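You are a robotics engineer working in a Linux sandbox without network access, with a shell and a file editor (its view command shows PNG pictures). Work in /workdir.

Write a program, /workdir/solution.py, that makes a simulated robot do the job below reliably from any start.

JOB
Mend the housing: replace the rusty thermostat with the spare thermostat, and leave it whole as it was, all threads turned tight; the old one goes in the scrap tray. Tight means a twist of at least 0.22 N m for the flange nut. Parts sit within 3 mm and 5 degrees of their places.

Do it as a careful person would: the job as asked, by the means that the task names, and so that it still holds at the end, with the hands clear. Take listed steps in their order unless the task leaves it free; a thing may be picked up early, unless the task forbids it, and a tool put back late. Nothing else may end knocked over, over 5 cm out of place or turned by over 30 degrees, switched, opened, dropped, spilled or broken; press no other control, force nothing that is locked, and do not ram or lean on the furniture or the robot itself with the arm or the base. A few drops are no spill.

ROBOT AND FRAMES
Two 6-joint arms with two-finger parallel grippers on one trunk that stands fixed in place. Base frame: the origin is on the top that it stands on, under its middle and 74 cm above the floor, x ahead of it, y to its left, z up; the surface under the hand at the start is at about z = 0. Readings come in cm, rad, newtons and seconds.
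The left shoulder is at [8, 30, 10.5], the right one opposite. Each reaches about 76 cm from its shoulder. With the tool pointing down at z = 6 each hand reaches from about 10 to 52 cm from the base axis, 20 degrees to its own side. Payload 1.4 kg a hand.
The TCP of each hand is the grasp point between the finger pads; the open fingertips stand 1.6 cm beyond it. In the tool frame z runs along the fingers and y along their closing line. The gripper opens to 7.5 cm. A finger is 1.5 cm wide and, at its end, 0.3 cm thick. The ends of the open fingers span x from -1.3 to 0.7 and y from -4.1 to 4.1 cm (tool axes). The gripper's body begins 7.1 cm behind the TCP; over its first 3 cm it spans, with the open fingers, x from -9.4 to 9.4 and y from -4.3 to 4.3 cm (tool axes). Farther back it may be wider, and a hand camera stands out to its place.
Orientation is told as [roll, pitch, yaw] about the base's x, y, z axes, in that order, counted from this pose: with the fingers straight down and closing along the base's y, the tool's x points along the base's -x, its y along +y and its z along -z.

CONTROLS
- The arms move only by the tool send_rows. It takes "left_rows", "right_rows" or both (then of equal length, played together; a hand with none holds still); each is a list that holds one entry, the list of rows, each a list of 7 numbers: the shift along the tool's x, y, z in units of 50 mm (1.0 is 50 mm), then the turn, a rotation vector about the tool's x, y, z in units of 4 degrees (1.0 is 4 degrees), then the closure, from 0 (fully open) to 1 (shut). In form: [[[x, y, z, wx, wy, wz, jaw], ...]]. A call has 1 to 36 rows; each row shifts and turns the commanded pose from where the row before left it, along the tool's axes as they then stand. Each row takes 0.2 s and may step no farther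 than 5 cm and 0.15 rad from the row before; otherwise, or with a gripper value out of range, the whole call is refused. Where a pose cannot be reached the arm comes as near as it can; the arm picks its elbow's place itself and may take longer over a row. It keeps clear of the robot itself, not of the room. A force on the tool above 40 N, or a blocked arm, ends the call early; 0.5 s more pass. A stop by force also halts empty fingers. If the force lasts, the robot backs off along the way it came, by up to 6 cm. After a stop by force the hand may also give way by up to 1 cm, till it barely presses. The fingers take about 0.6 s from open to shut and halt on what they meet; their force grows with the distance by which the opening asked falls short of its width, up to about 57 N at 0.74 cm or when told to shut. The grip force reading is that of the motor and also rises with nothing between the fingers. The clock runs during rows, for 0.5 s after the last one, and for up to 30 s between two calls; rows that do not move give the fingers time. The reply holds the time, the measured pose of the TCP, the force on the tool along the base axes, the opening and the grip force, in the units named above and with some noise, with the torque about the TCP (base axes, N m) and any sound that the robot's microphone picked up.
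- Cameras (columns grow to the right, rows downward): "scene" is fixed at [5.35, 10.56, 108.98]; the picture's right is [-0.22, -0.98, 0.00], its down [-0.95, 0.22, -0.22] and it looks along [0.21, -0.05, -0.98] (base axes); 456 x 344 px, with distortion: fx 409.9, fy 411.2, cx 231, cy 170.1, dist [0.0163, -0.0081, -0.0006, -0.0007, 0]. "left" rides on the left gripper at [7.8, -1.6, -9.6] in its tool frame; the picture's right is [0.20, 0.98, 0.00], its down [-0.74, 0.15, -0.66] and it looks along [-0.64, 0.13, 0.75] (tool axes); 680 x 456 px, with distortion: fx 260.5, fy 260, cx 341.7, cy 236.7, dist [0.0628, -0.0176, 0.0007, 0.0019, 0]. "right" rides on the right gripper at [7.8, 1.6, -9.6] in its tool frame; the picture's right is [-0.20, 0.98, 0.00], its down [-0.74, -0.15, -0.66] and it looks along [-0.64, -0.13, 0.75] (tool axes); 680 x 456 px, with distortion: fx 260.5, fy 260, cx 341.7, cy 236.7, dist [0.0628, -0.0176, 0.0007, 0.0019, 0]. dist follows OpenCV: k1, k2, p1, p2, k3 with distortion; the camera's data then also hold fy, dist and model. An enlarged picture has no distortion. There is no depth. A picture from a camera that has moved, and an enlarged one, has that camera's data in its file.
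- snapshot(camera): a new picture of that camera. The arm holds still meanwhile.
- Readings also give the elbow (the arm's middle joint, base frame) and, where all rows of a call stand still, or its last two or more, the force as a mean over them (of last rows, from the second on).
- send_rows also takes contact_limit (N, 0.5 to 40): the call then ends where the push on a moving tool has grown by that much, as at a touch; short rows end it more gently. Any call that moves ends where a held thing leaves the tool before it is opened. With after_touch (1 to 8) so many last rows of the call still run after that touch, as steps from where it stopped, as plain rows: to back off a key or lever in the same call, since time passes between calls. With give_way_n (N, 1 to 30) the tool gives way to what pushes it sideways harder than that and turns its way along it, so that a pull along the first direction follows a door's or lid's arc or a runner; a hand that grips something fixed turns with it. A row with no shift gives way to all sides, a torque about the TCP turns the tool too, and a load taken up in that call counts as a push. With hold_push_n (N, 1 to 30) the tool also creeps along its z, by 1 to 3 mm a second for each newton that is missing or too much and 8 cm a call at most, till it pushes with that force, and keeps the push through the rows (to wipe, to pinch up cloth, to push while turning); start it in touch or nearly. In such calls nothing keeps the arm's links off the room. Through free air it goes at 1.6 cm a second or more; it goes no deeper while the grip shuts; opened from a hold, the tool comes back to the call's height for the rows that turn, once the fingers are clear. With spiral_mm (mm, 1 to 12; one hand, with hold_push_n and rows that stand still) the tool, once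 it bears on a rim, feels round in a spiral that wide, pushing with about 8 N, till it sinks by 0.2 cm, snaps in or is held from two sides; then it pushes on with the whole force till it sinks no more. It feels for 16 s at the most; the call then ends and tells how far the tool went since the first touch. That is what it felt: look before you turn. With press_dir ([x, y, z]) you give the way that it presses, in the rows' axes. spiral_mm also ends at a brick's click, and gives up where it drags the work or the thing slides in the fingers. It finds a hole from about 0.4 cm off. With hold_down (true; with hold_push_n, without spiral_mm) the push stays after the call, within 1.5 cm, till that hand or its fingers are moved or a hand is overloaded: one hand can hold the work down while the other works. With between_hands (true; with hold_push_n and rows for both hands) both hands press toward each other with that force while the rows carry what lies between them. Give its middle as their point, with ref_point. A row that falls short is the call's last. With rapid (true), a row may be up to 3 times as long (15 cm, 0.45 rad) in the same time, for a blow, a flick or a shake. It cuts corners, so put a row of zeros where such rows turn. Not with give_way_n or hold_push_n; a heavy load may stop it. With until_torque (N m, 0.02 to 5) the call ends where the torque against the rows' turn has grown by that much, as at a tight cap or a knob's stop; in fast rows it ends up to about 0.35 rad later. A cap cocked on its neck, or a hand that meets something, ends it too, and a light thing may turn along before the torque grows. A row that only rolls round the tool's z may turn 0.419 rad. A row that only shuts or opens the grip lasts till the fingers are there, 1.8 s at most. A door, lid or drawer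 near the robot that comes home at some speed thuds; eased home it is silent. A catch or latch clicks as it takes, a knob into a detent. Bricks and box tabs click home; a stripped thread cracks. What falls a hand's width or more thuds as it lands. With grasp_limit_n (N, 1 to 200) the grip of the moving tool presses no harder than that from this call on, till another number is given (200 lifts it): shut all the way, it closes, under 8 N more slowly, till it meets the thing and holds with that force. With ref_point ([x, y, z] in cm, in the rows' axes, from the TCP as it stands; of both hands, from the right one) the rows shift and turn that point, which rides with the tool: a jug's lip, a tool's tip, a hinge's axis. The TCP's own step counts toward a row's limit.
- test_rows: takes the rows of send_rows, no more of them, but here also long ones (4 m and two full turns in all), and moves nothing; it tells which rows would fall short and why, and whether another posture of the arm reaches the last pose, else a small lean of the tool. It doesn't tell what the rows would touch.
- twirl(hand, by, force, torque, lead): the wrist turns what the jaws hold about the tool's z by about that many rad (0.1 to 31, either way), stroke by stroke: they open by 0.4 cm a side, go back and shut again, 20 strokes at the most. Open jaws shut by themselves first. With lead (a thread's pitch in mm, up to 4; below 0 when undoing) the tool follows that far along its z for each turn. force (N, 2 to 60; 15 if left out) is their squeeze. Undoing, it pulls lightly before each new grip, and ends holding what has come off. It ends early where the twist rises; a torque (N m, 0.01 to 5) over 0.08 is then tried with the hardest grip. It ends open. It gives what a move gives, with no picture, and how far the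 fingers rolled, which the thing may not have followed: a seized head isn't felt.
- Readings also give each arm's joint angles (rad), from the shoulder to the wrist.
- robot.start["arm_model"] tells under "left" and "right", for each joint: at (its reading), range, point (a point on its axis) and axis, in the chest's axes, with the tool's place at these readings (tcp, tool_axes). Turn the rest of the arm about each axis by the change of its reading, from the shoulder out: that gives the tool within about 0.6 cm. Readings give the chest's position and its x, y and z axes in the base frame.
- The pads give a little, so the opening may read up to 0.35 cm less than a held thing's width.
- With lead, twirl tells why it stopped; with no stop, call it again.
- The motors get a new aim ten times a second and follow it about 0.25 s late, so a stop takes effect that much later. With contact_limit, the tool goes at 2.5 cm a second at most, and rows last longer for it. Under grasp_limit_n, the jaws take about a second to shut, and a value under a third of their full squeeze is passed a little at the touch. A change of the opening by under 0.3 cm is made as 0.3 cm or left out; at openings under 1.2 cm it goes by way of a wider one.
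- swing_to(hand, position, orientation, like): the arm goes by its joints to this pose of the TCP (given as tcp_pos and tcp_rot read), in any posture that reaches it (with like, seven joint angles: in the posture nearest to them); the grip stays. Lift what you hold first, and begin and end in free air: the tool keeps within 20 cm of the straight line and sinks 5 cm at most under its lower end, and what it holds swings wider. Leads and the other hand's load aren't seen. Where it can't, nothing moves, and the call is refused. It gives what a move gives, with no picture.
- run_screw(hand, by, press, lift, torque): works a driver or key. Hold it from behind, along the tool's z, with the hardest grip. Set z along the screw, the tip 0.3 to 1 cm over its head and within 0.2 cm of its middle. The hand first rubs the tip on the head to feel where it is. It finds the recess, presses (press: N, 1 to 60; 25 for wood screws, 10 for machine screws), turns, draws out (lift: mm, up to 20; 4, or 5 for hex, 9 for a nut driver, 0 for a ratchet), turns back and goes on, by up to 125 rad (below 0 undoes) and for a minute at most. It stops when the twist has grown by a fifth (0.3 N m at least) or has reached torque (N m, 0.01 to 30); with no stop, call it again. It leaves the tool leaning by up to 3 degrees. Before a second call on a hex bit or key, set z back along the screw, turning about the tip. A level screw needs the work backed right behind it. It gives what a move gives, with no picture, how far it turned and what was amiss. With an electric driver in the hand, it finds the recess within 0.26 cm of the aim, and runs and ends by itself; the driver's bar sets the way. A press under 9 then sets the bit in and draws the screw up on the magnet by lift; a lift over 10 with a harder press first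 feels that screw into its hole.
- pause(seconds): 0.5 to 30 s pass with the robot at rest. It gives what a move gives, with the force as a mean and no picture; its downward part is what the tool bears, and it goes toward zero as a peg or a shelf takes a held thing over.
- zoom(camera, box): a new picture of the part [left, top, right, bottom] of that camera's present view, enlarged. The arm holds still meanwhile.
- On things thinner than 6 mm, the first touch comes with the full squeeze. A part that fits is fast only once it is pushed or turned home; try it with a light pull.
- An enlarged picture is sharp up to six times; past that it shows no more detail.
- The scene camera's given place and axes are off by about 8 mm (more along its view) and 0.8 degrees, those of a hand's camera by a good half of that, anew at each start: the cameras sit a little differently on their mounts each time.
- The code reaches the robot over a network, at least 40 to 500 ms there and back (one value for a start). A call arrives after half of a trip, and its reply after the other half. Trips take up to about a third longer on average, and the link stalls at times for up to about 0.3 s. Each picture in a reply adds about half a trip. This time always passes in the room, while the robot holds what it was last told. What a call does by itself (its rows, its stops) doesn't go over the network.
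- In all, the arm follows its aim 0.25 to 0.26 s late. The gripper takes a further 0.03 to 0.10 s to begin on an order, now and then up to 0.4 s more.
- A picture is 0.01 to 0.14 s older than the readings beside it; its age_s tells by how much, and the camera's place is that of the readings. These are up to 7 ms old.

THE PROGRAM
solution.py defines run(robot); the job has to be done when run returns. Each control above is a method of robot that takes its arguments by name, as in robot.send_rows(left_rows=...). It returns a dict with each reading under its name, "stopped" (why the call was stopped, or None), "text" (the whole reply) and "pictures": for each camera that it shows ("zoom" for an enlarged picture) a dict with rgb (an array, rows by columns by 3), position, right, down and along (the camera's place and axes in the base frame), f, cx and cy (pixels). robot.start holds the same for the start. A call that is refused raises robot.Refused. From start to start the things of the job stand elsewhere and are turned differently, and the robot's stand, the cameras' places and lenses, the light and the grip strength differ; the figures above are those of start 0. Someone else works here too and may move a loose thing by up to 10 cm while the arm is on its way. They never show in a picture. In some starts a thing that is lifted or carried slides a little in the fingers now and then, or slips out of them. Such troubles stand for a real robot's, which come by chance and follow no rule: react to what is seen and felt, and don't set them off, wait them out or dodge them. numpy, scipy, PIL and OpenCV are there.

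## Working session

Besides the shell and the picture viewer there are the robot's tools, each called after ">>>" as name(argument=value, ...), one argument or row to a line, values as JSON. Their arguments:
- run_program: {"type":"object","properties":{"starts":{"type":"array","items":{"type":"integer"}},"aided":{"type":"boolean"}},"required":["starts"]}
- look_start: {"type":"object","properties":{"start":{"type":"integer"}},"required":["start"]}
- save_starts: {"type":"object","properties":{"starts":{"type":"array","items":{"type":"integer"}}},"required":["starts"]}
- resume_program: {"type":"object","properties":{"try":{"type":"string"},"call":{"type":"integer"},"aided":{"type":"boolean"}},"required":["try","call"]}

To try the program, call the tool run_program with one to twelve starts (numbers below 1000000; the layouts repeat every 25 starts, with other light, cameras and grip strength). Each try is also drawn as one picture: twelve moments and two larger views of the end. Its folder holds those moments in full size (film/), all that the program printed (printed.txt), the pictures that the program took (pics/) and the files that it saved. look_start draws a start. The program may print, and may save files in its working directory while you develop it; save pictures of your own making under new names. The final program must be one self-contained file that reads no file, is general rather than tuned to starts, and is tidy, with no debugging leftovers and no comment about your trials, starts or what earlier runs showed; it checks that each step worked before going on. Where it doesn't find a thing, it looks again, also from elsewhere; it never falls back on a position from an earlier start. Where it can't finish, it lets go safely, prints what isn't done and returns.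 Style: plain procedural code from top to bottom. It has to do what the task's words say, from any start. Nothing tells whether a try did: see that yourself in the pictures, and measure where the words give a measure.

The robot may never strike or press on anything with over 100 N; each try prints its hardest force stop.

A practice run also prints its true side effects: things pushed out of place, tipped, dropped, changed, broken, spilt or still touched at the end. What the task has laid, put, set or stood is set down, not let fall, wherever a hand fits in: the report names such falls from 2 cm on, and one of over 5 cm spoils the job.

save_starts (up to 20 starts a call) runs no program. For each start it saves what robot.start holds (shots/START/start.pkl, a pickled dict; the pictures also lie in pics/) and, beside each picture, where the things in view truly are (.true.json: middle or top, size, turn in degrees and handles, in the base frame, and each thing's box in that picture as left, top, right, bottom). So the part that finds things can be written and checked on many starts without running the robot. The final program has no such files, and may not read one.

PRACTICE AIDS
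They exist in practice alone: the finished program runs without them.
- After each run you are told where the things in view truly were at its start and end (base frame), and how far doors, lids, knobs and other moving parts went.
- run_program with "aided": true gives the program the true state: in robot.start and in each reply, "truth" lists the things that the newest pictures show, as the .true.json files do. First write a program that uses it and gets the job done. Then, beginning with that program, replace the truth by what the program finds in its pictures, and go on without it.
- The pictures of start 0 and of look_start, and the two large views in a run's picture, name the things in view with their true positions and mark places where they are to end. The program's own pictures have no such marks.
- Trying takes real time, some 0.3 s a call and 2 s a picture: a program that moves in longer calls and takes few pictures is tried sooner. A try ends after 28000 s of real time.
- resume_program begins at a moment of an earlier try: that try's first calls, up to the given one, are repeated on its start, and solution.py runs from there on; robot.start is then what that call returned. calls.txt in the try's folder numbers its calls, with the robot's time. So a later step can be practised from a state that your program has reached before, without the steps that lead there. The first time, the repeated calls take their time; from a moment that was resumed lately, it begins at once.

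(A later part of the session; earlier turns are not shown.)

```bash
cd /workdir && ls && wc -l src/*.py && cat src/f_spot.py
```

```text
__pycache__
keep
mk.sh
old
pics
runs
shots
solution.py
src
start0
t1.py
t10.py
t11.py
t12.py
t13.py
t14.py
t15.py
t16.py
t2.py
t3.py
t4.py
t4b.py
t5.py
t6.py
t7.py
t8.py
t9.py
tools
v
x1.py
x2.py
x3.py
x4.py
x5.py
x6.py
x7.py
xdrop.py
  122 src/a_geo.py
   87 src/b_models.py
  191 src/c_fit.py
  407 src/d_arm.py
   97 src/e_see.py
  220 src/f_spot.py
  462 src/g_carry.py
  219 src/h_nut.py
  124 src/y_main.py
 1929 total


# ---------------------------------------------------------------- searching the bench

CELL = .25
BENCH = np.stack(np.meshgrid(np.arange(6, 50, CELL), np.arange(-56, 56, CELL), [0.], indexing='ij'), -1)[:, :, 0]
# Ranges of log(red / green) and of log(blue / green), counted from the colour of the bench.
COLOURS = dict(bench=(-.13, .13, -.16, .1), blue=(-.6, 0, .17, .8), green=(-.8, -.22, -.45, .05),
               wood=(.22, .6, -.45, -.08), brass=(.15, .7, -1.6, -.35), rust=(.35, .9, -.6, 0),
               red=(.55, 2, -.4, .4), steel=(0, .28, .08, .4), any=(-9, 9, -9, 9))

ORIENTATIONS = Rotation.from_quat(np.random.default_rng(0).normal(size=(900, 4))).as_matrix()

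bare = np.zeros(BENCH.shape[:2], bool)      # where the bench was seen to be free


def overview(hand):
    return enlarge(hand, (0, 0, *hand['lens']['rgb'].shape[1::-1]))


def colour_maps(hand, view, pixels, seen):
    """For each colour, which of these pixels show it."""
    rgb = sample(cv2.GaussianBlur(view['rgb'].astype('f4'), (0, 0), .8) + 4, pixels * seen[..., None])
    chroma = np.log(rgb[..., [0, 2]] / rgb[..., 1:2])
    if 'bench colour' not in hand:
        hand['bench colour'] = np.median(chroma[seen], 0)
    u, v = np.moveaxis(chroma - hand['bench colour'], 2, 0)
    return {name: seen & (u > a) & (u < b) & (v > c) & (v < d) for name, (a, b, c, d) in COLOURS.items()}


def coloured_like(bodies, maps):
    return np.any([maps[body['colour']] for body in bodies if body['colour']], 0).astype('f4')


def from_above(hand, view, height, parts):
    """For each colour, where the picture shows it on a level plane at this height, clear of these parts."""
    camera, cells = hand['pose'] @ hand['mount'], BENCH + height * UP
    points = apply(inv(camera), cells)
    pixels = project(view, np.maximum(points, [-np.inf, -np.inf, .1]))
    seen = (points[..., 2] > 3) & (pixels > 1).all(2) & (pixels < np.array(view['rgb'].shape[1::-1]) - 2).all(2)
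    seen &= norm(BENCH - camera[:3, 3] * [1, 1, 0], axis=2) < 48
    for model, pose in parts:
        eye, rays = apply(inv(pose), camera[:3, 3]), (cells[seen] - camera[:3, 3]) @ pose[:3, :3]
        seen[seen] = np.min([entry(body, eye, rays, .15) for body in model if body['planes'] is not None], 0) > 1
    return colour_maps(hand, view, pixels, seen)


def silhouette(outlines, size):
    """A square picture of this size, filled within the hull of each set of pixels."""
    image = np.zeros((size, size), 'u1')
    for pixels in outlines:
        cv2.fillConvexPoly(image, cv2.convexHull((pixels + size // 2).round().astype('i4')), 1)
    return image


def guesses(hand, view, name, height, fallen=False):
    """Upright poses at this height where the picture shows the colour and shape of a thing's first solid.

    Of a thing that may have fallen, any of its colours will do.
    """
    thing = things[name]
    colour, top = thing['model'][0]['colour'], thing['model'][0]['points'][:, 2].max()
    bodies = [body for body in thing['model'] if body['colour'] == colour and body['points'][:, 2].min() < top]
    if fallen:
        bodies, top = thing['model'], thing['top'] / 2
    maps = from_above(hand, view, height + top, hiding(stack() if name == 'housing' else [name]))
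    key, yaws, scores = coloured_like(bodies, maps), range(0, 180, 10), []
    for yaw in yaws:
        inside = silhouette([apply(frame(yaw=yaw), body['points'])[:, 1::-1] / CELL for body in bodies],
                            2 * int(thing['radius'] / CELL) + 13)
        around = cv2.dilate(inside, np.ones((9, 9))) - cv2.dilate(inside, np.ones((3, 3)))
        scores.append((cv2.filter2D(key - maps['bench'], -1, inside.astype('f4'))
                       - cv2.filter2D(key, -1, around.astype('f4')) / 2) / inside.sum())
    best, turns, poses = np.max(scores, 0), np.argmax(scores, 0), []
    while len(poses) < 3 and best.max() > (0 if fallen else .12):
        cell = np.unravel_index(best.argmax(), best.shape)
        poses.append(frame(BENCH[cell] + height * UP, yaw=yaws[turns[cell]]))
        best[norm(BENCH - BENCH[cell], axis=2) < thing['radius'] + 1] = 0
    return poses


def tumbled(hand, view, name, place):
    """Poses of any orientation, lying near this place, whose silhouettes best cover a thing's colours in a picture."""
    thing, camera, step = things[name], hand['pose'] @ hand['mount'], 5
    pixels = np.dstack(np.meshgrid(*(np.arange(0, n, step) for n in view['rgb'].shape[1::-1])))
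    maps = colour_maps(hand, view, pixels, np.ones(pixels.shape[:2], bool))
    key = coloured_like(thing['model'], maps)
    key -= (1 - key) * (.3 + .7 * (maps['bench'] | maps['blue']))
    options = []
    for axes in ORIENTATIONS:
        pose = frame(-axes @ thing['middle'], axes)
        middle = place - heights_of(name, pose)[0] * UP
        seen = inv(camera) @ frame(middle) @ pose
        centre = project(view, apply(seen, thing['middle']))
        outlines = [(project(view, apply(seen, body['points'])) - centre) / step for body in thing['model']]
        shape = silhouette(outlines, 2 * int(min(np.abs(np.vstack(outlines)).max(), 150)) + 3)
        cover = cv2.filter2D(key, -1, shape.astype('f4'), borderType=cv2.BORDER_CONSTANT)
        pixel = pixels[np.unravel_index(cover.argmax(), cover.shape)]
        ray = camera[:3, :3] @ np.r_[(pixel - [view['cx'], view['cy']]) / view['f'], 1]
        options.append((cover.max() / shape.sum(), cover.max(),
                        frame(camera[:3, 3] + ray * (middle[2] - camera[2, 3]) / ray[2]) @ pose))
    return [pose for share, _, pose in sorted(options, key=lambda option: -option[1])[:24] if share > .15]


def best_pose(hand, view, name, upright, sigma, fallen):
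    """A thing's pose in a close picture, or None: about one of these upright poses or, if it has fallen, any other."""
    names = stack() if name == 'housing' else [name]
    fits = [fit([shot(hand, view, names, pose_of(name))], pose @ frame(yaw=turn), sigma, 100)
            for pose in upright for turn in range(0, things[name]['period'], things[name]['stride'])]
    for guess in tumbled(hand, view, name, upright[0][:3, 3]) if fallen else ():
        pose, match = fit_thing(hand, view, name, guess, spread(.3, .3, .4, 10, 10, 10))
        fits.append((pose, match - .04))
    pose, match = max(fits, key=lambda result: result[1])
    if name == 'gasket' and tilt_of(pose) > 90:     # its two faces are alike
        pose = pose @ frame((0, 0, GASKET_THICK), TOOL_DOWN)
    return pose if match > things[name]['match'] + .08 else None


def spot(hand, view, name, fallen=False):
    """Look closely wherever an overview suggests a thing; give its pose, or None."""
    thing = things[name]
    sigma = spread(1.5, 1.5, 1, 2.5, 2.5, 8) if name == 'housing' else spread(.7, .7, .3, 1, 1, 10)
    hints = [guess for height in thing['heights'] for guess in guesses(hand, view, name, height)]
    for guess in guesses(hand, view, name, 0, True) if fallen else ():
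        if all(norm((guess - hint)[:2, 3]) > 1.5 for hint in hints):
            hints.append(guess)
    for guess in hints:
        close = look(hand, apply(guess, thing['middle']), thing['radius'] + 2)
        pose = best_pose(hand, close, name, [guess], sigma, fallen)
        if pose is not None:
            return pose


def spot_on_housing(hand, name):
    """Look for a thing in its seat, or caught askew above it; tell whether it is there."""
    thing = things[name]
    seat = pose_of('housing') @ thing['seat']
    if in_view(hand, apply(seat, thing['middle'])):
        view = look(hand, apply(seat, thing['middle']), thing['radius'] + max(thing['rise'], 2.5))
        pose = best_pose(hand, view, name, [raised(seat, thing['rise'] * share) for share in (.5, 0, 1)],
                         spread(.3, .3, .5, 7, 7, 10), True)
        if pose is not None:
            put(name, pose, 'housing' if norm((pose - seat)[:2, 3]) < .6 and tilt_of(pose) < 25 else None)
    return placed(name)


def lookouts(hand):
    """Poses from which the hand's camera covers its side of the bench."""
    inward = -np.sign(shoulder(hand)[1])
    return [round_shoulder(hand, bearing * inward, 22, 18, yaw * inward)
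            for bearing, yaw in ((40, 45), (60, 90), (25, -10), (-30, 70))]


def viewpoints(hand, point):
    """Poses from which the hand's camera looks at this point of the bench."""
    offset = point[:2] - shoulder(hand)[:2]
    distance, poses = np.clip(norm(offset) - 4, 20, 30), []
    for aside in (0, 25, -25):
        bearing = heading(offset) + aside
        yaw = heading(offset - (distance - 8) * level(bearing)[:2])
        poses.append(round_shoulder(hand, bearing, distance, 17, yaw))
    return [pose for pose in poses if reach_to_spare(hand, pose) > 0]


def find_housing(hand):
    """Find the housing, and from it where the hand truly is."""
    near = viewpoints(hand, pose_of('housing')[:3, 3]) if placed('housing') else []
    for pose in near + lookouts(hand):
        travel(hand, pose, 1)
        seen = spot(hand, overview(hand), 'housing')
        if seen is not None:
            if not placed('housing'):
                put('housing', frame(seen[:3, 3] * [1, 1, 0], yaw=yaw_of(seen)))
            learn_error(hand, pose_of('housing') @ inv(seen) @ hand['pose'])
            return
    raise Trouble(f"the {hand['name']} hand can't find the housing")


def look_for(hand, names, fallen=False):
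    """Note the bare bench in the hand's view, and those of these things that it shows."""
    locate_hand(hand)
    view = overview(hand)
    bare[from_above(hand, view, 0, gripper(hand))['bench']] = True
    for name in names:
        pose = None if placed(name) else spot(hand, view, name, fallen)
        if pose is not None:
            put(name, pose)


def find(name):
    """Search for a lost thing, first round its last place and then all over the bench."""
    if placed(name):
        return
    last, part = pose_of(name)[:3, 3], 'seat' in things[name]
    order = sorted(hands.values(), key=lambda hand: norm(shoulder(hand) - last))
    tour = [(hand, pose) for hand in order for pose in viewpoints(hand, last) + lookouts(hand)]
    for hand, pose in tour:
        travel(hand, pose, 1)
        look_for(hand, [name], part)
        if placed(name) or part and spot_on_housing(hand, name):
            return
    raise Trouble(f"the {name} can't be found")


def survey():
    """Find the housing with both hands, and map the bench."""
    wanted = ('gasket rest', 'spare thermostat', 'tray')
    for hand in hands.values():
        go_home(hand)
        for pose in lookouts(hand):
            if calibrate_camera(hand):
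                break
            travel(hand, pose, 1)
    for hand in hands.values():
        find_housing(hand)
        for pose in lookouts(hand):
            travel(hand, pose, 1)
            look_for(hand, wanted)
    for name in wanted:
        find(name)
```

```bash
cd /workdir && cat src/g_carry.py
```

```text
# ---------------------------------------------------------------- planning a carry

FAR_SIDE = 14           # a hand works no farther than this beyond the middle, where the other arm waits
LEANS = range(-44, 45, 4)
BODY_EDGES = surface_points(BODY[:1])

failed = []             # poses of the tool for taking or leaving a thing that were tried in vain


def pinches(x, z, yaw=0., cost=0.):
    """Grips whose fingertips reach down to the height z at x, leaning about their closing line, with their costs."""
    return [(cost + abs(lean) * .8,
             tool_pose((x, 0, z + .7 * abs(np.sin(np.radians(lean)))), yaw, lean, yaw) @ frame((0, 0, -TIP)))
            for lean in (0, 10, -10, 20, -20, 30, -30)]


def on_housing(pose):
    return norm(pose[:2, 3] - pose_of('housing')[:2, 3]) < 6 and pose[2, 3] > 3


def on_stud(name, pose):
    return name in NUTS and on_housing(pose) and norm((pose - stud(name, 0))[:2, 3]) < .6 and tilt_of(pose) < 25


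def rise_at(name, pose):
    """How far a thing at this pose has to rise to be free."""
    return things[name]['rise'] if on_housing(pose) else .7


def fingertips(tool):
    """The height of the fingertips' lowest corner."""
    return apply(tool, [(.7, 0, TIP), (-.56, 0, TIP)])[:, 2].min()


def grip_on_floor(name, pose, grip):
    """The grip, raised so far that the fingertips just touch what a loose thing lies on."""
    if on_housing(pose) or name == 'gasket' and norm((pose - pose_of('gasket rest'))[:2, 3]) < 2.5:
        return grip
    return inv(pose) @ raised(pose @ grip, max(0, heights_of(name, pose)[0] - .03 - fingertips(pose @ grip)))


def clears_bench(tool):
    """Whether the gripper's body stays above the bench, and above whatever may stand on it."""
    points = apply(tool, BODY_EDGES)
    low = points[points[:, 2] < CLUTTER_HEIGHT]
    cells = np.clip(((low - BENCH[0, 0])[:, :2] / CELL).astype(int), 0, np.array(bare.shape) - 1)
    return (low[:, 2] > 1).all() and bare[cells[:, 0], cells[:, 1]].all()


def finger_room(name, tool, opening):
    """The gap between the open fingers and all but this thing; what lies below their tips doesn't count."""
    points = obstacles(name)
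    return room(finger_model(opening), tool, points[points[:, 2] > fingertips(tool) + .3])


def workable(hand, name, pose, grip, opening=None):
    """Whether the hand can take or leave a thing at this pose with this grip."""
    thing, tool, home = things[name], pose @ grip, shoulder(hand)
    if on_stud(name, pose):
        return (hand is thing['hand'] and miss(grip, NUT_GRIP) < .45
                and abs(wrap(yaw_of(pose) - thing['first'] - 30)) < 30.1)
    if norm(tool[:2, 3] - home[:2]) > 58 or tool[1, 3] * np.sign(home[1]) < -FAR_SIDE:
        return False
    if tool[2, 2] > -.7 or abs(tool[2, 1]) > .45 or not clears_bench(tool):
        return False
    if min(reach_to_spare(hand, raised(tool, z)) for z in (rise_at(name, pose) + .5, 0)) < 1.5:
        return False
    return (room(BODY, tool, obstacles(name)) > 1
            and finger_room(name, tool, opening or thing['opening']) > (-.2 if on_housing(pose) or opening else .8))


def effort(hand, tool):
    return norm(tool[:2, 3] - shoulder(hand)[:2]) / 2 + awkwardness(hand, tool)


def takings(name, pose):
    """The ways to take a thing at this pose, as (cost, hand, the thing's pose turned by its symmetry, grip)."""
    thing = things[name]
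    grips = [(cost, start, grip_on_floor(name, start, grip)) for cost, grip in thing['grips']
             for start in (pose @ frame(yaw=turn) for turn in range(0, 360, thing['period']))]
    return [(cost + effort(hand, start @ grip), hand, start, grip)
            for cost, start, grip in grips for hand in hands.values() if workable(hand, name, start, grip)]


def awkwardness(hand, pose):
    """A cost for turning the camera away from the housing, or the wrist far from its middle, or for a failed pose."""
    facing = heading(-pose[:3, 0])
    away = 0 if on_housing(pose) else abs(wrap(facing - heading(pose_of('housing')[:3, 3] - pose[:3, 3])))
    gaps = [gap_between(pose, other) for other in failed if norm((pose - other)[:3, 3]) < 4]
    return (away / 40 + abs(wrap(facing - heading(pose[:3, 3] - shoulder(hand)))) / 30
            + sum(50 * np.exp(-norm(gap[3:]) / .4) for gap in gaps))


def easiest(name, ways, goals, opening=None):
    """The cheapest way and goal that go together, as (hand, start, grip, goal); None if there is none."""
    pairs = [(cost + extra + awkwardness(hand, goal @ grip), i, k)
             for i, (cost, hand, _, grip) in enumerate(ways) for k, (extra, goal) in enumerate(goals)]
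    for _, i, k in sorted(pairs)[:1500]:
        if workable(ways[i][1], name, goals[k][1], ways[i][3], opening):
            return (*ways[i][1:], goals[k][1])


def free_spots(name):
    """Points of the bench with room for a thing and the fingers, and a cost for those with little of it."""
    clearance = cv2.distanceTransform(cv2.medianBlur(bare.astype('u1'), 5), cv2.DIST_L2, 5) * CELL
    points, spots = obstacles(name)[:, :2], []
    for point, clear in zip(BENCH[::6, ::6].reshape(-1, 3), clearance[::6, ::6].ravel()):
        gap = min(clear, norm(points - point[:2], axis=1).min()) - max(things[name]['span'] + 1.2, 4.2)
        if gap > 0 and 13 < point[0] < 33.5 and all(norm((point - shoulder(hand))[:2]) > 19 for hand in hands.values()):
            spots.append((3 * max(0, 2.5 - gap), point))
    return spots


def bench_goals(name):
    """Places to park a thing, the near ones being cheapest. The nuts leave the best place to the elbow."""
    start = pose_of(name)
    kept = sorted(bench_goals('elbow'), key=lambda goal: goal[0])[:1] if name in NUTS else []
    return [(cost + norm(point[:2] - start[:2, 3]) + abs(turn) / 30, frame(point, yaw=yaw_of(start) + turn))
            for cost, point in free_spots(name) for turn in (0, 40, -40, 80, -80)
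            if all(norm(point - place[:3, 3]) > things['elbow']['span'] + 4.5 for _, place in kept)]


def plan_carry(name, goals):
    """(hand, start, grip, goal, whether that is the last goal): straight there, or to a stopover; None if neither."""
    thing = things[name]
    if thing['on'] in hands:
        ways = [(0, hands[thing['on']], pose_of(name), inv(thing['pose']))]
    else:
        ways = takings(name, pose_of(name))
    plan = easiest(name, ways, goals)
    if plan:
        return (*plan, True)
    spots = sorted(free_spots(name), key=lambda spot: spot[0] + max(norm(spot[1] - shoulder(hand))
                                                                    for hand in hands.values()))
    for _, point in spots[:48:4] if ways else ():
        stops = [(0, frame(point, yaw=yaw)) for yaw in range(0, 360, 45)]
        while plan := easiest(name, ways, stops):
            if easiest(name, takings(name, plan[3]), goals):
                return (*plan, False)
            stops = [stop for stop in stops if stop[1] is not plan[3]]


def waist(place, width, turns=range(0, 180, 15), lean=0.):
    """A place where a thing can be pinched: its axis leans from z toward x, the closing lines turn round that axis."""
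    axes = Rotation.from_euler('y', lean, degrees=True).as_matrix()
    return [(place, width, axes @ level(turn + side)) for turn in turns for side in (0, 180)]


def waist_grips(name):
    """(cost, grip, opening) for each way to pinch a thing at a waist, however it lies."""
    pose, grips = pose_of(name), []
    own = apply(pose, things[name]['points'])
    for place, width, across in things[name]['waists']:
        closing, solids = pose[:3, :3] @ across, finger_model(width + .5) + finger_model(width + 1.2) + BODY
        slope, yaw = np.degrees(np.arcsin(np.clip(closing[2], -1, 1))), heading(closing) - 90
        for lean in LEANS if abs(slope) < 26 else ():
            tool = (tool_pose(apply(pose, place), yaw) @ twist(np.radians([0, 0, 0, -slope, 0, 0]))
                    @ twist(np.radians([0, 0, 0, 0, lean, 0])) @ frame((0, 0, min(width / 5, .7) - TIP)))
            if room(solids, tool, own) > 0:
                grips.append((abs(lean) / 4 + abs(slope) / 3, grip_on_floor(name, pose, inv(pose) @ tool), width + 1.2))
    return grips


def leaning_lies(name, grip):
    """For each lean of the hand, the pose in which its load just touches the bench over the origin, with a cost."""
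    lies = []
    for lean in LEANS:
        lie = tool_pose((0, 0, 0), 0, lean) @ inv(grip)
        floor = min(heights_of(name, lie)[0], fingertips(lie @ grip))
        lies.append((tilt_of(lie) + abs(lean) / 4,
                     frame(-apply(lie, things[name]['middle']) * [1, 1, 0] - floor * UP) @ lie))
    return lies


def plan_standing(hand, name, grip, opening):
    """Where and how the hand best sets a thing on the open bench to make it stand; None if it can't."""
    spots = sorted((cost + norm((point - pose_of(name)[:3, 3])[:2]) / 3, *point) for cost, point in free_spots(name))
    goals = [(cost + extra, frame(point, yaw=yaw) @ lie)
             for cost, lie in sorted(leaning_lies(name, grip), key=lambda lie: lie[0])[:3]
             for extra, *point in spots[:60:3] for yaw in range(0, 360, 30)]
    plan = easiest(name, [(0, hand, None, grip)], goals, opening)
    return plan and plan[3]


# ---------------------------------------------------------------- picking and placing

def lose(name, why):
    put(name, pose_of(name))
    things[name]['lost'] = True
    raise Mishap(f'the {name} {why}')


def sight(hand, name):
    """Measure the hand, and a thing that it doesn't hold."""
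    locate_hand(hand)
    if things[name]['on'] == 'housing':
        doubts = [spread(.1, .1, .08, .7, .7, 4), spread(.2, .2, .4, 5, 5, 5)]
    else:
        doubts = [spread(.6, .6, .3, .7, .7, 6)] * (tilt_of(pose_of(name)) < 3) + [spread(.5, .5, .5, 5, 5, 5)]
    return any(measure(hand, name, sigma) for sigma in doubts)


def has_load(hand, name):
    """Tell whether the hand has the thing, and measure how it lies in the fingers."""
    doubts = spread(.3, .05, .3, 1.5, 6, 2), spread(.9, .15, .9, 4.5, 18, 6), spread(.3, .2, .3, 20, 20, 20)
    return hand['width'] > .5 and any(measure(hand, name, sigma, hand['pose'][:3, :3]) for sigma in doubts)


def check_load(hand, name):
    if not has_load(hand, name):
        raise Mishap(f"the fingers don't have the {name}")


def ready_jaws(hand, width):
    """Set the empty jaws, first lifting the fingers clear of all that they would touch on the way."""
    swept = [solid(np.vstack([now['points'], then['points']]), None)
             for now, then in zip(finger_model(hand['width']), finger_model(width))]
    points, start = obstacles(), hand['pose']
    height = next(z for z in range(20) if room(swept, aloft(hand, start, start[2, 3] + z), points) > .3 or z > 12)
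    if height:
        withdraw(hand, height)
    set_jaws(hand, width)


def gasket_clings(hand):
    """Tell whether the gasket has come up with the held elbow."""
    locate_hand(hand)
    check_load(hand, 'elbow')
    stuck, seated = pose_of('elbow') @ frame((0, 0, -GASKET_THICK)), pose_of('housing') @ things['gasket']['seat']
    view = look(hand, (stuck + seated)[:3, 3] / 2, 8)
    fits = [fit_thing(hand, view, 'gasket', guess, spread(.1, .1, .3, 4, 4, 2))
            for guess in (stuck, seated, shifted(seated, gap_between(seated, stuck) / 2))]
    pose, match = max(fits, key=lambda result: result[1])
    clings = match > .5 and norm((pose - stuck)[:3, 3]) < .35
    put('gasket', pose if match > .5 else seated, 'elbow' if clings else 'housing')
    return clings


def strip_gasket(hand):
    """Lift the elbow off its studs. If the gasket clings to it, keep up a twist, so that the studs shear it off."""
    low = pose_of('housing') @ frame((0, 0, STUD_TOP - .4))
    move(hand, carried_to('elbow', low), .2, .4)
    for aside, yaw in ((0, 9), (0, -9), (.5, 9), (-.5, -9)):
        if not gasket_clings(hand):
            return
        if height_of('elbow') > STUD_TOP - .1:
            insert(hand, 'elbow', low, .95)
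        twisted = carried_to('elbow', low @ frame((0, aside, 0), yaw=yaw))
        follow(hand, line(hand['pose'], twisted, .2) + line(twisted, raised(twisted, 1.5), .07))
    if gasket_clings(hand):
        raise Trouble("the gasket doesn't come off the elbow")


def short_of(name, grip, distance):
    """The pose from which the hand comes to this grip: from above on the housing, elsewhere along its fingers."""
    tool = pose_of(name) @ grip
    return raised(tool, distance) if on_housing(pose_of(name)) else tool @ frame((0, 0, distance / tool[2, 2]))


def pick(hand, name, grip, opening=None):
    """Take a thing and lift it free."""
    thing = things[name]
    over = max(heights_of(name, pose_of(name))[1] + 1.2, 5.5) + TIP - (pose_of(name) @ grip)[2, 3]
    failed.append(pose_of(name) @ grip)
    ready_jaws(hand, opening or thing['opening'])
    travel(hand, aloft(hand, short_of(name, grip, 2.4 if thing['on'] == 'housing' else over), 0))
    for distance in (1.5, 0, 0):
        if not sight(hand, name):
            lose(name, "isn't where it was")
        move(hand, short_of(name, grip, distance), .12, .7)
    if miss(hand['pose'], pose_of(name) @ grip) > .4:
        raise Mishap(f"the fingers don't get round the {name}")
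    start = pose_of(name)
    set_jaws(hand, 0, thing['force'])
    put(name, start, hand['name'])
    free = raised(hand['pose'], rise_at(name, start) + .3)
    if name == 'elbow' and on_housing(start) and things['gasket']['on'] == 'housing':
        strip_gasket(hand)
    move(hand, free, .3, .4)
    check_load(hand, name)
    failed.pop()


def carried_to(name, pose):
    """The pose of the hand that brings its load to this pose."""
    return pose @ inv(things[name]['pose'])


def press_down(hand, target):
    """Aim below a pose until something bears the hand, then ease off."""
    for depth in (.6, 1.1, 1.6):
        follow(hand, line(hand['pose'], raised(target, -depth), .2))
        if hand['pose'][2, 3] - target[2, 3] + depth > .35:
            break
    follow(hand, [raised(hand['pose'], -.05)])


def withdraw(hand, height):
    """Lift the hand straight up."""
    follow(hand, line(hand['pose'], aloft(hand, hand['pose'], hand['pose'][2, 3] + height), .8))


def let_go(hand, name, on=None):
    put(name, pose_of(name), on)
    set_jaws(hand, max(things[name]['opening'], hand['width'] + 1))
    withdraw(hand, 2.4)


def footprint(name, pose):
    return norm((BENCH - pose[:3, 3])[..., :2], axis=2) < things[name]['span'] + 1


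def check_place(hand, name, goal, base):
    """Make sure that the base for a thing is still there, or the bench still bare; give the goal as it now is."""
    if base:
        before, hover = pose_of(base), hand['pose']
        if not sight(hand, base):
            things[base]['lost'] = True
            find(base)
            if norm(pose_of(base)[:2, 3] - before[:2, 3]) > 1:
                raise Mishap(f"the {base} isn't where it was")
            put(base, before)
            travel(hand, hover)
        return pose_of(base) @ inv(before) @ goal
    locate_hand(hand)
    maps = from_above(hand, overview(hand), 0, hiding(()))
    taken = cv2.erode((maps['any'] & ~maps['bench']).astype('u1'), np.ones((4, 4))) > 0
    if (taken & footprint(name, goal)).any():
        bare[footprint(name, goal)] = False
        raise Mishap(f'the place for the {name} is taken')
    return goal


def set_down(hand, name, goal, base):
    """Stand the held thing on the bench, or on its base."""
    over = carried_to(name, goal)
    failed.append(over)
    travel(hand, aloft(hand, over, over[2, 3] + 5.3 - heights_of(name, goal)[0]))
    goal = check_place(hand, name, goal, base)
    for height in (1.2, .5):
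        check_load(hand, name)
        move(hand, carried_to(name, raised(goal, height)), .2)
    press_down(hand, carried_to(name, goal))
    if offset_from(name, goal)[1] > 1:
        bare[footprint(name, goal)] = False
        raise Mishap(f"the {name} doesn't get down to its place")
    failed.pop()
    let_go(hand, name)
    if not sight(hand, name):
        lose(name, "didn't stay where it was put")


def offset_from(name, goal):
    """How far a thing is from a pose: sideways, in height, and in degrees."""
    gap = gap_between(goal, pose_of(name))
    return norm(gap[:2]), gap[2], np.degrees(norm(gap[3:]))


def line_up(hand, name, pose):
    """Bring the held thing to a pose in free air, measuring both the hand and the thing."""
    for _ in range(4):
        locate_hand(hand)
        check_load(hand, name)
        aside, above, turned = offset_from(name, pose)
        if aside + turned * .03 < .09 and abs(above) < .15:
            break
        move(hand, carried_to(name, pose), .07, .5)


def insert(hand, name, goal, rise=None):
    """Lower the held thing over its studs or into its bore, and try again where it catches."""
    rise = rise or things[name]['rise']
    travel(hand, carried_to(name, raised(goal, rise + .5)))
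    for _ in range(5):
        line_up(hand, name, raised(goal, rise))
        for height in (max(rise - 1, 0), 0):
            follow(hand, line(hand['pose'], carried_to(name, raised(goal, height - .3)), .15))
            locate_hand(hand)
            check_load(hand, name)
            if offset_from(name, goal)[1] > height + .2:
                break
        else:
            return
        move(hand, raised(hand['pose'], rise + .2 - offset_from(name, goal)[1]), .3, .4)
    raise Mishap(f"the {name} doesn't go into its place")


def seat(hand, name, goal):
    """Put the held thing in its place on the housing and check that it sits there."""
    insert(hand, name, goal)
    let_go(hand, name, 'housing')
    if not sight(hand, name):
        lose(name, "didn't stay where it was put")
    aside, above, turned = offset_from(name, goal)
    if aside > .25 or above > .2 or turned > 4:
        raise Mishap(f"the {name} doesn't sit in its place")


def give_up_load(hand):
    """Lower whatever the fingers may still hold until something bears it, and open them."""
    load, start = load_of(hand), hand['pose']
    if load:
        for height in np.arange(start[2, 3] - 1, TIP, -1) if hand['width'] > .1 else ():
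            follow(hand, [raised(start, height - start[2, 3])])
            if hand['pose'][2, 3] > height + .5:
                break
        put(load, pose_of(load))
        things[load]['lost'] = True
    if hand['jaw'] == 1:
        set_jaws(hand, min(max(hand['width'] + .8, NUT_OPEN), FULL_WIDTH))


def stand_up(name):
    """Take a thing that has toppled or lies in a tight spot by its waist, and set it on the open bench.

    The hand leans one way to take it and the other way to leave it; what is left of its tilt falls out by itself.
    """
    pose, ways = pose_of(name), []
    for cost, grip, opening in waist_grips(name):
        able = [hand for hand in hands.values() if workable(hand, name, pose, grip, opening)]
        if able:
            cost += min(lie[0] for lie in leaning_lies(name, grip))
            cost += 30 * max(0, .6 - finger_room(name, pose @ grip, opening))
            ways += [(cost + effort(hand, pose @ grip) / 2, hand, grip, opening) for hand in able]
    for _, hand, grip, opening in sorted(ways, key=lambda way: way[0]):
        if (goal := plan_standing(hand, name, grip, opening)) is not None:
            break
    else:
        raise Trouble(f'the {name} or its place is out of reach')
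    try:
        pick(hand, name, grip, opening)
        better = plan_standing(hand, name, inv(things[name]['pose']), opening)
        set_down(hand, name, goal @ grip @ things[name]['pose'] if better is None else better, None)
    except Mishap:
        give_up_load(hand)
        raise


def bring(name, goals, base=None, finish=seat):
    """Carry a thing to the bench or onto a base; goals gives its possible poses there, with their costs."""
    find(name)
    find(base)
    for _ in range(8):
        plan, held = plan_carry(name, goals(name)), things[name]['on'] in hands
        if plan is None and (held or tilt_of(pose_of(name)) < 10 and takings(name, pose_of(name))):
            raise Trouble(f'no place for the {name} is within reach')
        if plan is None:
            stand_up(name)
            continue
        hand, start, grip, goal, last = plan
        if not held:
            put(name, start, things[name]['on'])
            pick(hand, name, grip)
        elif last and base == 'housing':
            return finish(hand, name, goal)
        else:
            set_down(hand, name, goal, base if last else None)
            if last:
                return
    raise Mishap(f"the {name} doesn't get to its place")
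```

```bash
cd /workdir && cat src/y_main.py
```

```text
# ---------------------------------------------------------------- the job

def add_thing(name, model, period=360, stride=180, heights=(0,), match=.5, **handling):
    """Note a thing whose place isn't known yet.

    period is its symmetry in degrees; a search tries its yaw in strides, at these heights; match is the share of
    its edges that a picture has to show. handling gives its seat on the housing, how far it has to rise from there
    to be free, its grips, the waists by which it can be righted, and the jaws' opening and force.
    """
    points = surface_points(model)
    middle = (points.max(0) + points.min(0)) / 2
    things[name] = dict(model=model, pose=EYE, on=None, lost=True, period=period, stride=stride, heights=heights,
                        match=match, points=points, middle=middle, radius=norm(points - middle, axis=1).max(),
                        top=points[:, 2].max(), span=norm(points[:, :2], axis=1).max(), **handling)


def begin(robot):
    link.update(robot=robot, working=None)
    for name in ('right', 'left'):
        hands[name] = new_hand(name, robot.start)
    take_in(robot.start)
    bare[:] = False
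    failed.clear()
    add_thing('housing', HOUSING)
    add_thing('gasket rest', REST, period=180)
    add_thing('tray', TRAY, period=180)
    add_thing('gasket', GASKET, seat=frame((0, 0, DECK_Z)), stride=90, heights=(REST_TOP, 0),
              grips=[grip for yaw, way in ((0, 1), (180, -1))
                     for grip in pinches(4.5 * way, -.25, yaw) + pinches(-4.7 * way, -.25, yaw, 8)],
              waists=[pinch for turn in (0, 180) for radius, width, bearing, across in
                      ((4.5, 2.2, 0, 90), (3.9, 3., 0, 0), (4., 3.2, 90, 90), (2.9, 1., 33, 33), (2.9, 1., -33, -33))
                      for pinch in waist(radius * level(bearing + turn) + UP * GASKET_THICK / 2, width, [across])],
              opening=3.4, force=12, rise=STUD_TOP - DECK_Z + .25)
    add_thing('elbow', ELBOW, seat=frame((0, 0, DECK_Z + GASKET_THICK)), grips=pinches(0, 1.15),
              waists=waist((0, 0, 2.2), 5.4) + waist((2.6, 0, 5.83), 3., lean=72.5),
              opening=6.4, force=50, rise=STUD_TOP - DECK_Z - GASKET_THICK + .25)
    for name, side in zip(NUTS, (-1, 1)):
        add_thing(name, NUT, 60, 30, seat=frame((0, side * STUD_Y, NUT_SEAT)), grips=[(0, NUT_GRIP)],
                  waists=waist((0, 0, .45), 1.6), opening=2.4, force=40, rise=.5, side=side)
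    bridge = dict(period=180, stride=30, seat=frame((0, 0, THERMOSTAT_SEAT), yaw=90), grips=pinches(0, 3.65),
                  waists=waist((0, 0, 2.92), 5.4), opening=2.4, force=50, rise=DECK_Z - THERMOSTAT_SEAT + .3)
    add_thing('spare thermostat', thermostat_model('steel', 'brass'), **bridge)
    add_thing('old thermostat', thermostat_model('rust', 'rust'), match=.36, heights=(0, TRAY_FLOOR), **bridge)
    for name in ('old thermostat', 'gasket', 'elbow', *NUTS):
        things[name].update(pose=things[name]['seat'], on='housing', lost=False)


def rest_goals(name):
    return [(0, pose_of('gasket rest') @ frame((0, 0, REST_TOP), yaw=yaw)) for yaw in (0, 180)]


def tray_goals(name):
    return [(abs(x) * 2, pose_of('tray') @ frame((x, 0, TRAY_FLOOR), yaw=yaw))
            for x in (0, 2, -2) for yaw in range(0, 360, 20)]


def seat_goals(name):
    return [(0, pose_of('housing') @ things[name]['seat'] @ frame(yaw=yaw))
            for yaw in ((0,) if name == 'elbow' else (0, 180))]


def recover():
    """After a mishap, let go of what isn't properly held and lift the hand clear."""
    hand = hands.get(link['working'])
    if hand is not None:
        if not (load_of(hand) and has_load(hand, load_of(hand))):
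            give_up_load(hand)
        withdraw(hand, 3)


def persist(step, *arguments):
    """Do a step, going on from where it stands after each mishap."""
    for attempt in range(12):
        try:
            if attempt:
                recover()
            return step(*arguments)
        except Mishap as mishap:
            print('Trying again:', mishap)
    raise Trouble('it went wrong too often')


def park_load(hand):
    if load_of(hand):
        persist(bring, load_of(hand), bench_goals)


def clear_away():
    """Set down whatever is still held, and take both hands clear."""
    for step in (park_load, give_up_load, go_home):
        for hand in hands.values():
            try:
                step(hand)
            except (Trouble, link['robot'].Refused) as trouble:
                print(f'While clearing away: {trouble}.')


STEPS = [('find the housing and the parts', survey),
         ('take off the right nut', undo_nut, 'right nut'),
         ('take off the left nut', undo_nut, 'left nut'),
         ('take off the elbow', bring, 'elbow', bench_goals),
         ('lay the gasket on its rest', bring, 'gasket', rest_goals, 'gasket rest'),
         ('put the old thermostat in the tray', bring, 'old thermostat', tray_goals, 'tray'),
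         ('fit the spare thermostat', bring, 'spare thermostat', seat_goals, 'housing'),
         ('fit the gasket', bring, 'gasket', seat_goals, 'housing'),
         ('fit the elbow', bring, 'elbow', seat_goals, 'housing'),
         ('fit and tighten the left nut', refit_nut, 'left nut'),
         ('fit and tighten the right nut', refit_nut, 'right nut'),
         ('check that both nuts have stayed tight', secure_nuts)]


def run(robot):
    begin(robot)
    for index, (_, *step) in enumerate(STEPS):
        try:
            persist(*step)
        except (Trouble, robot.Refused) as trouble:
            print(f"Stopping: {trouble}. Not done: {'; '.join(text for text, *_ in STEPS[index:])}.")
            break
    else:
        print('The thermostat is replaced and both nuts are tight.')
    clear_away()
```

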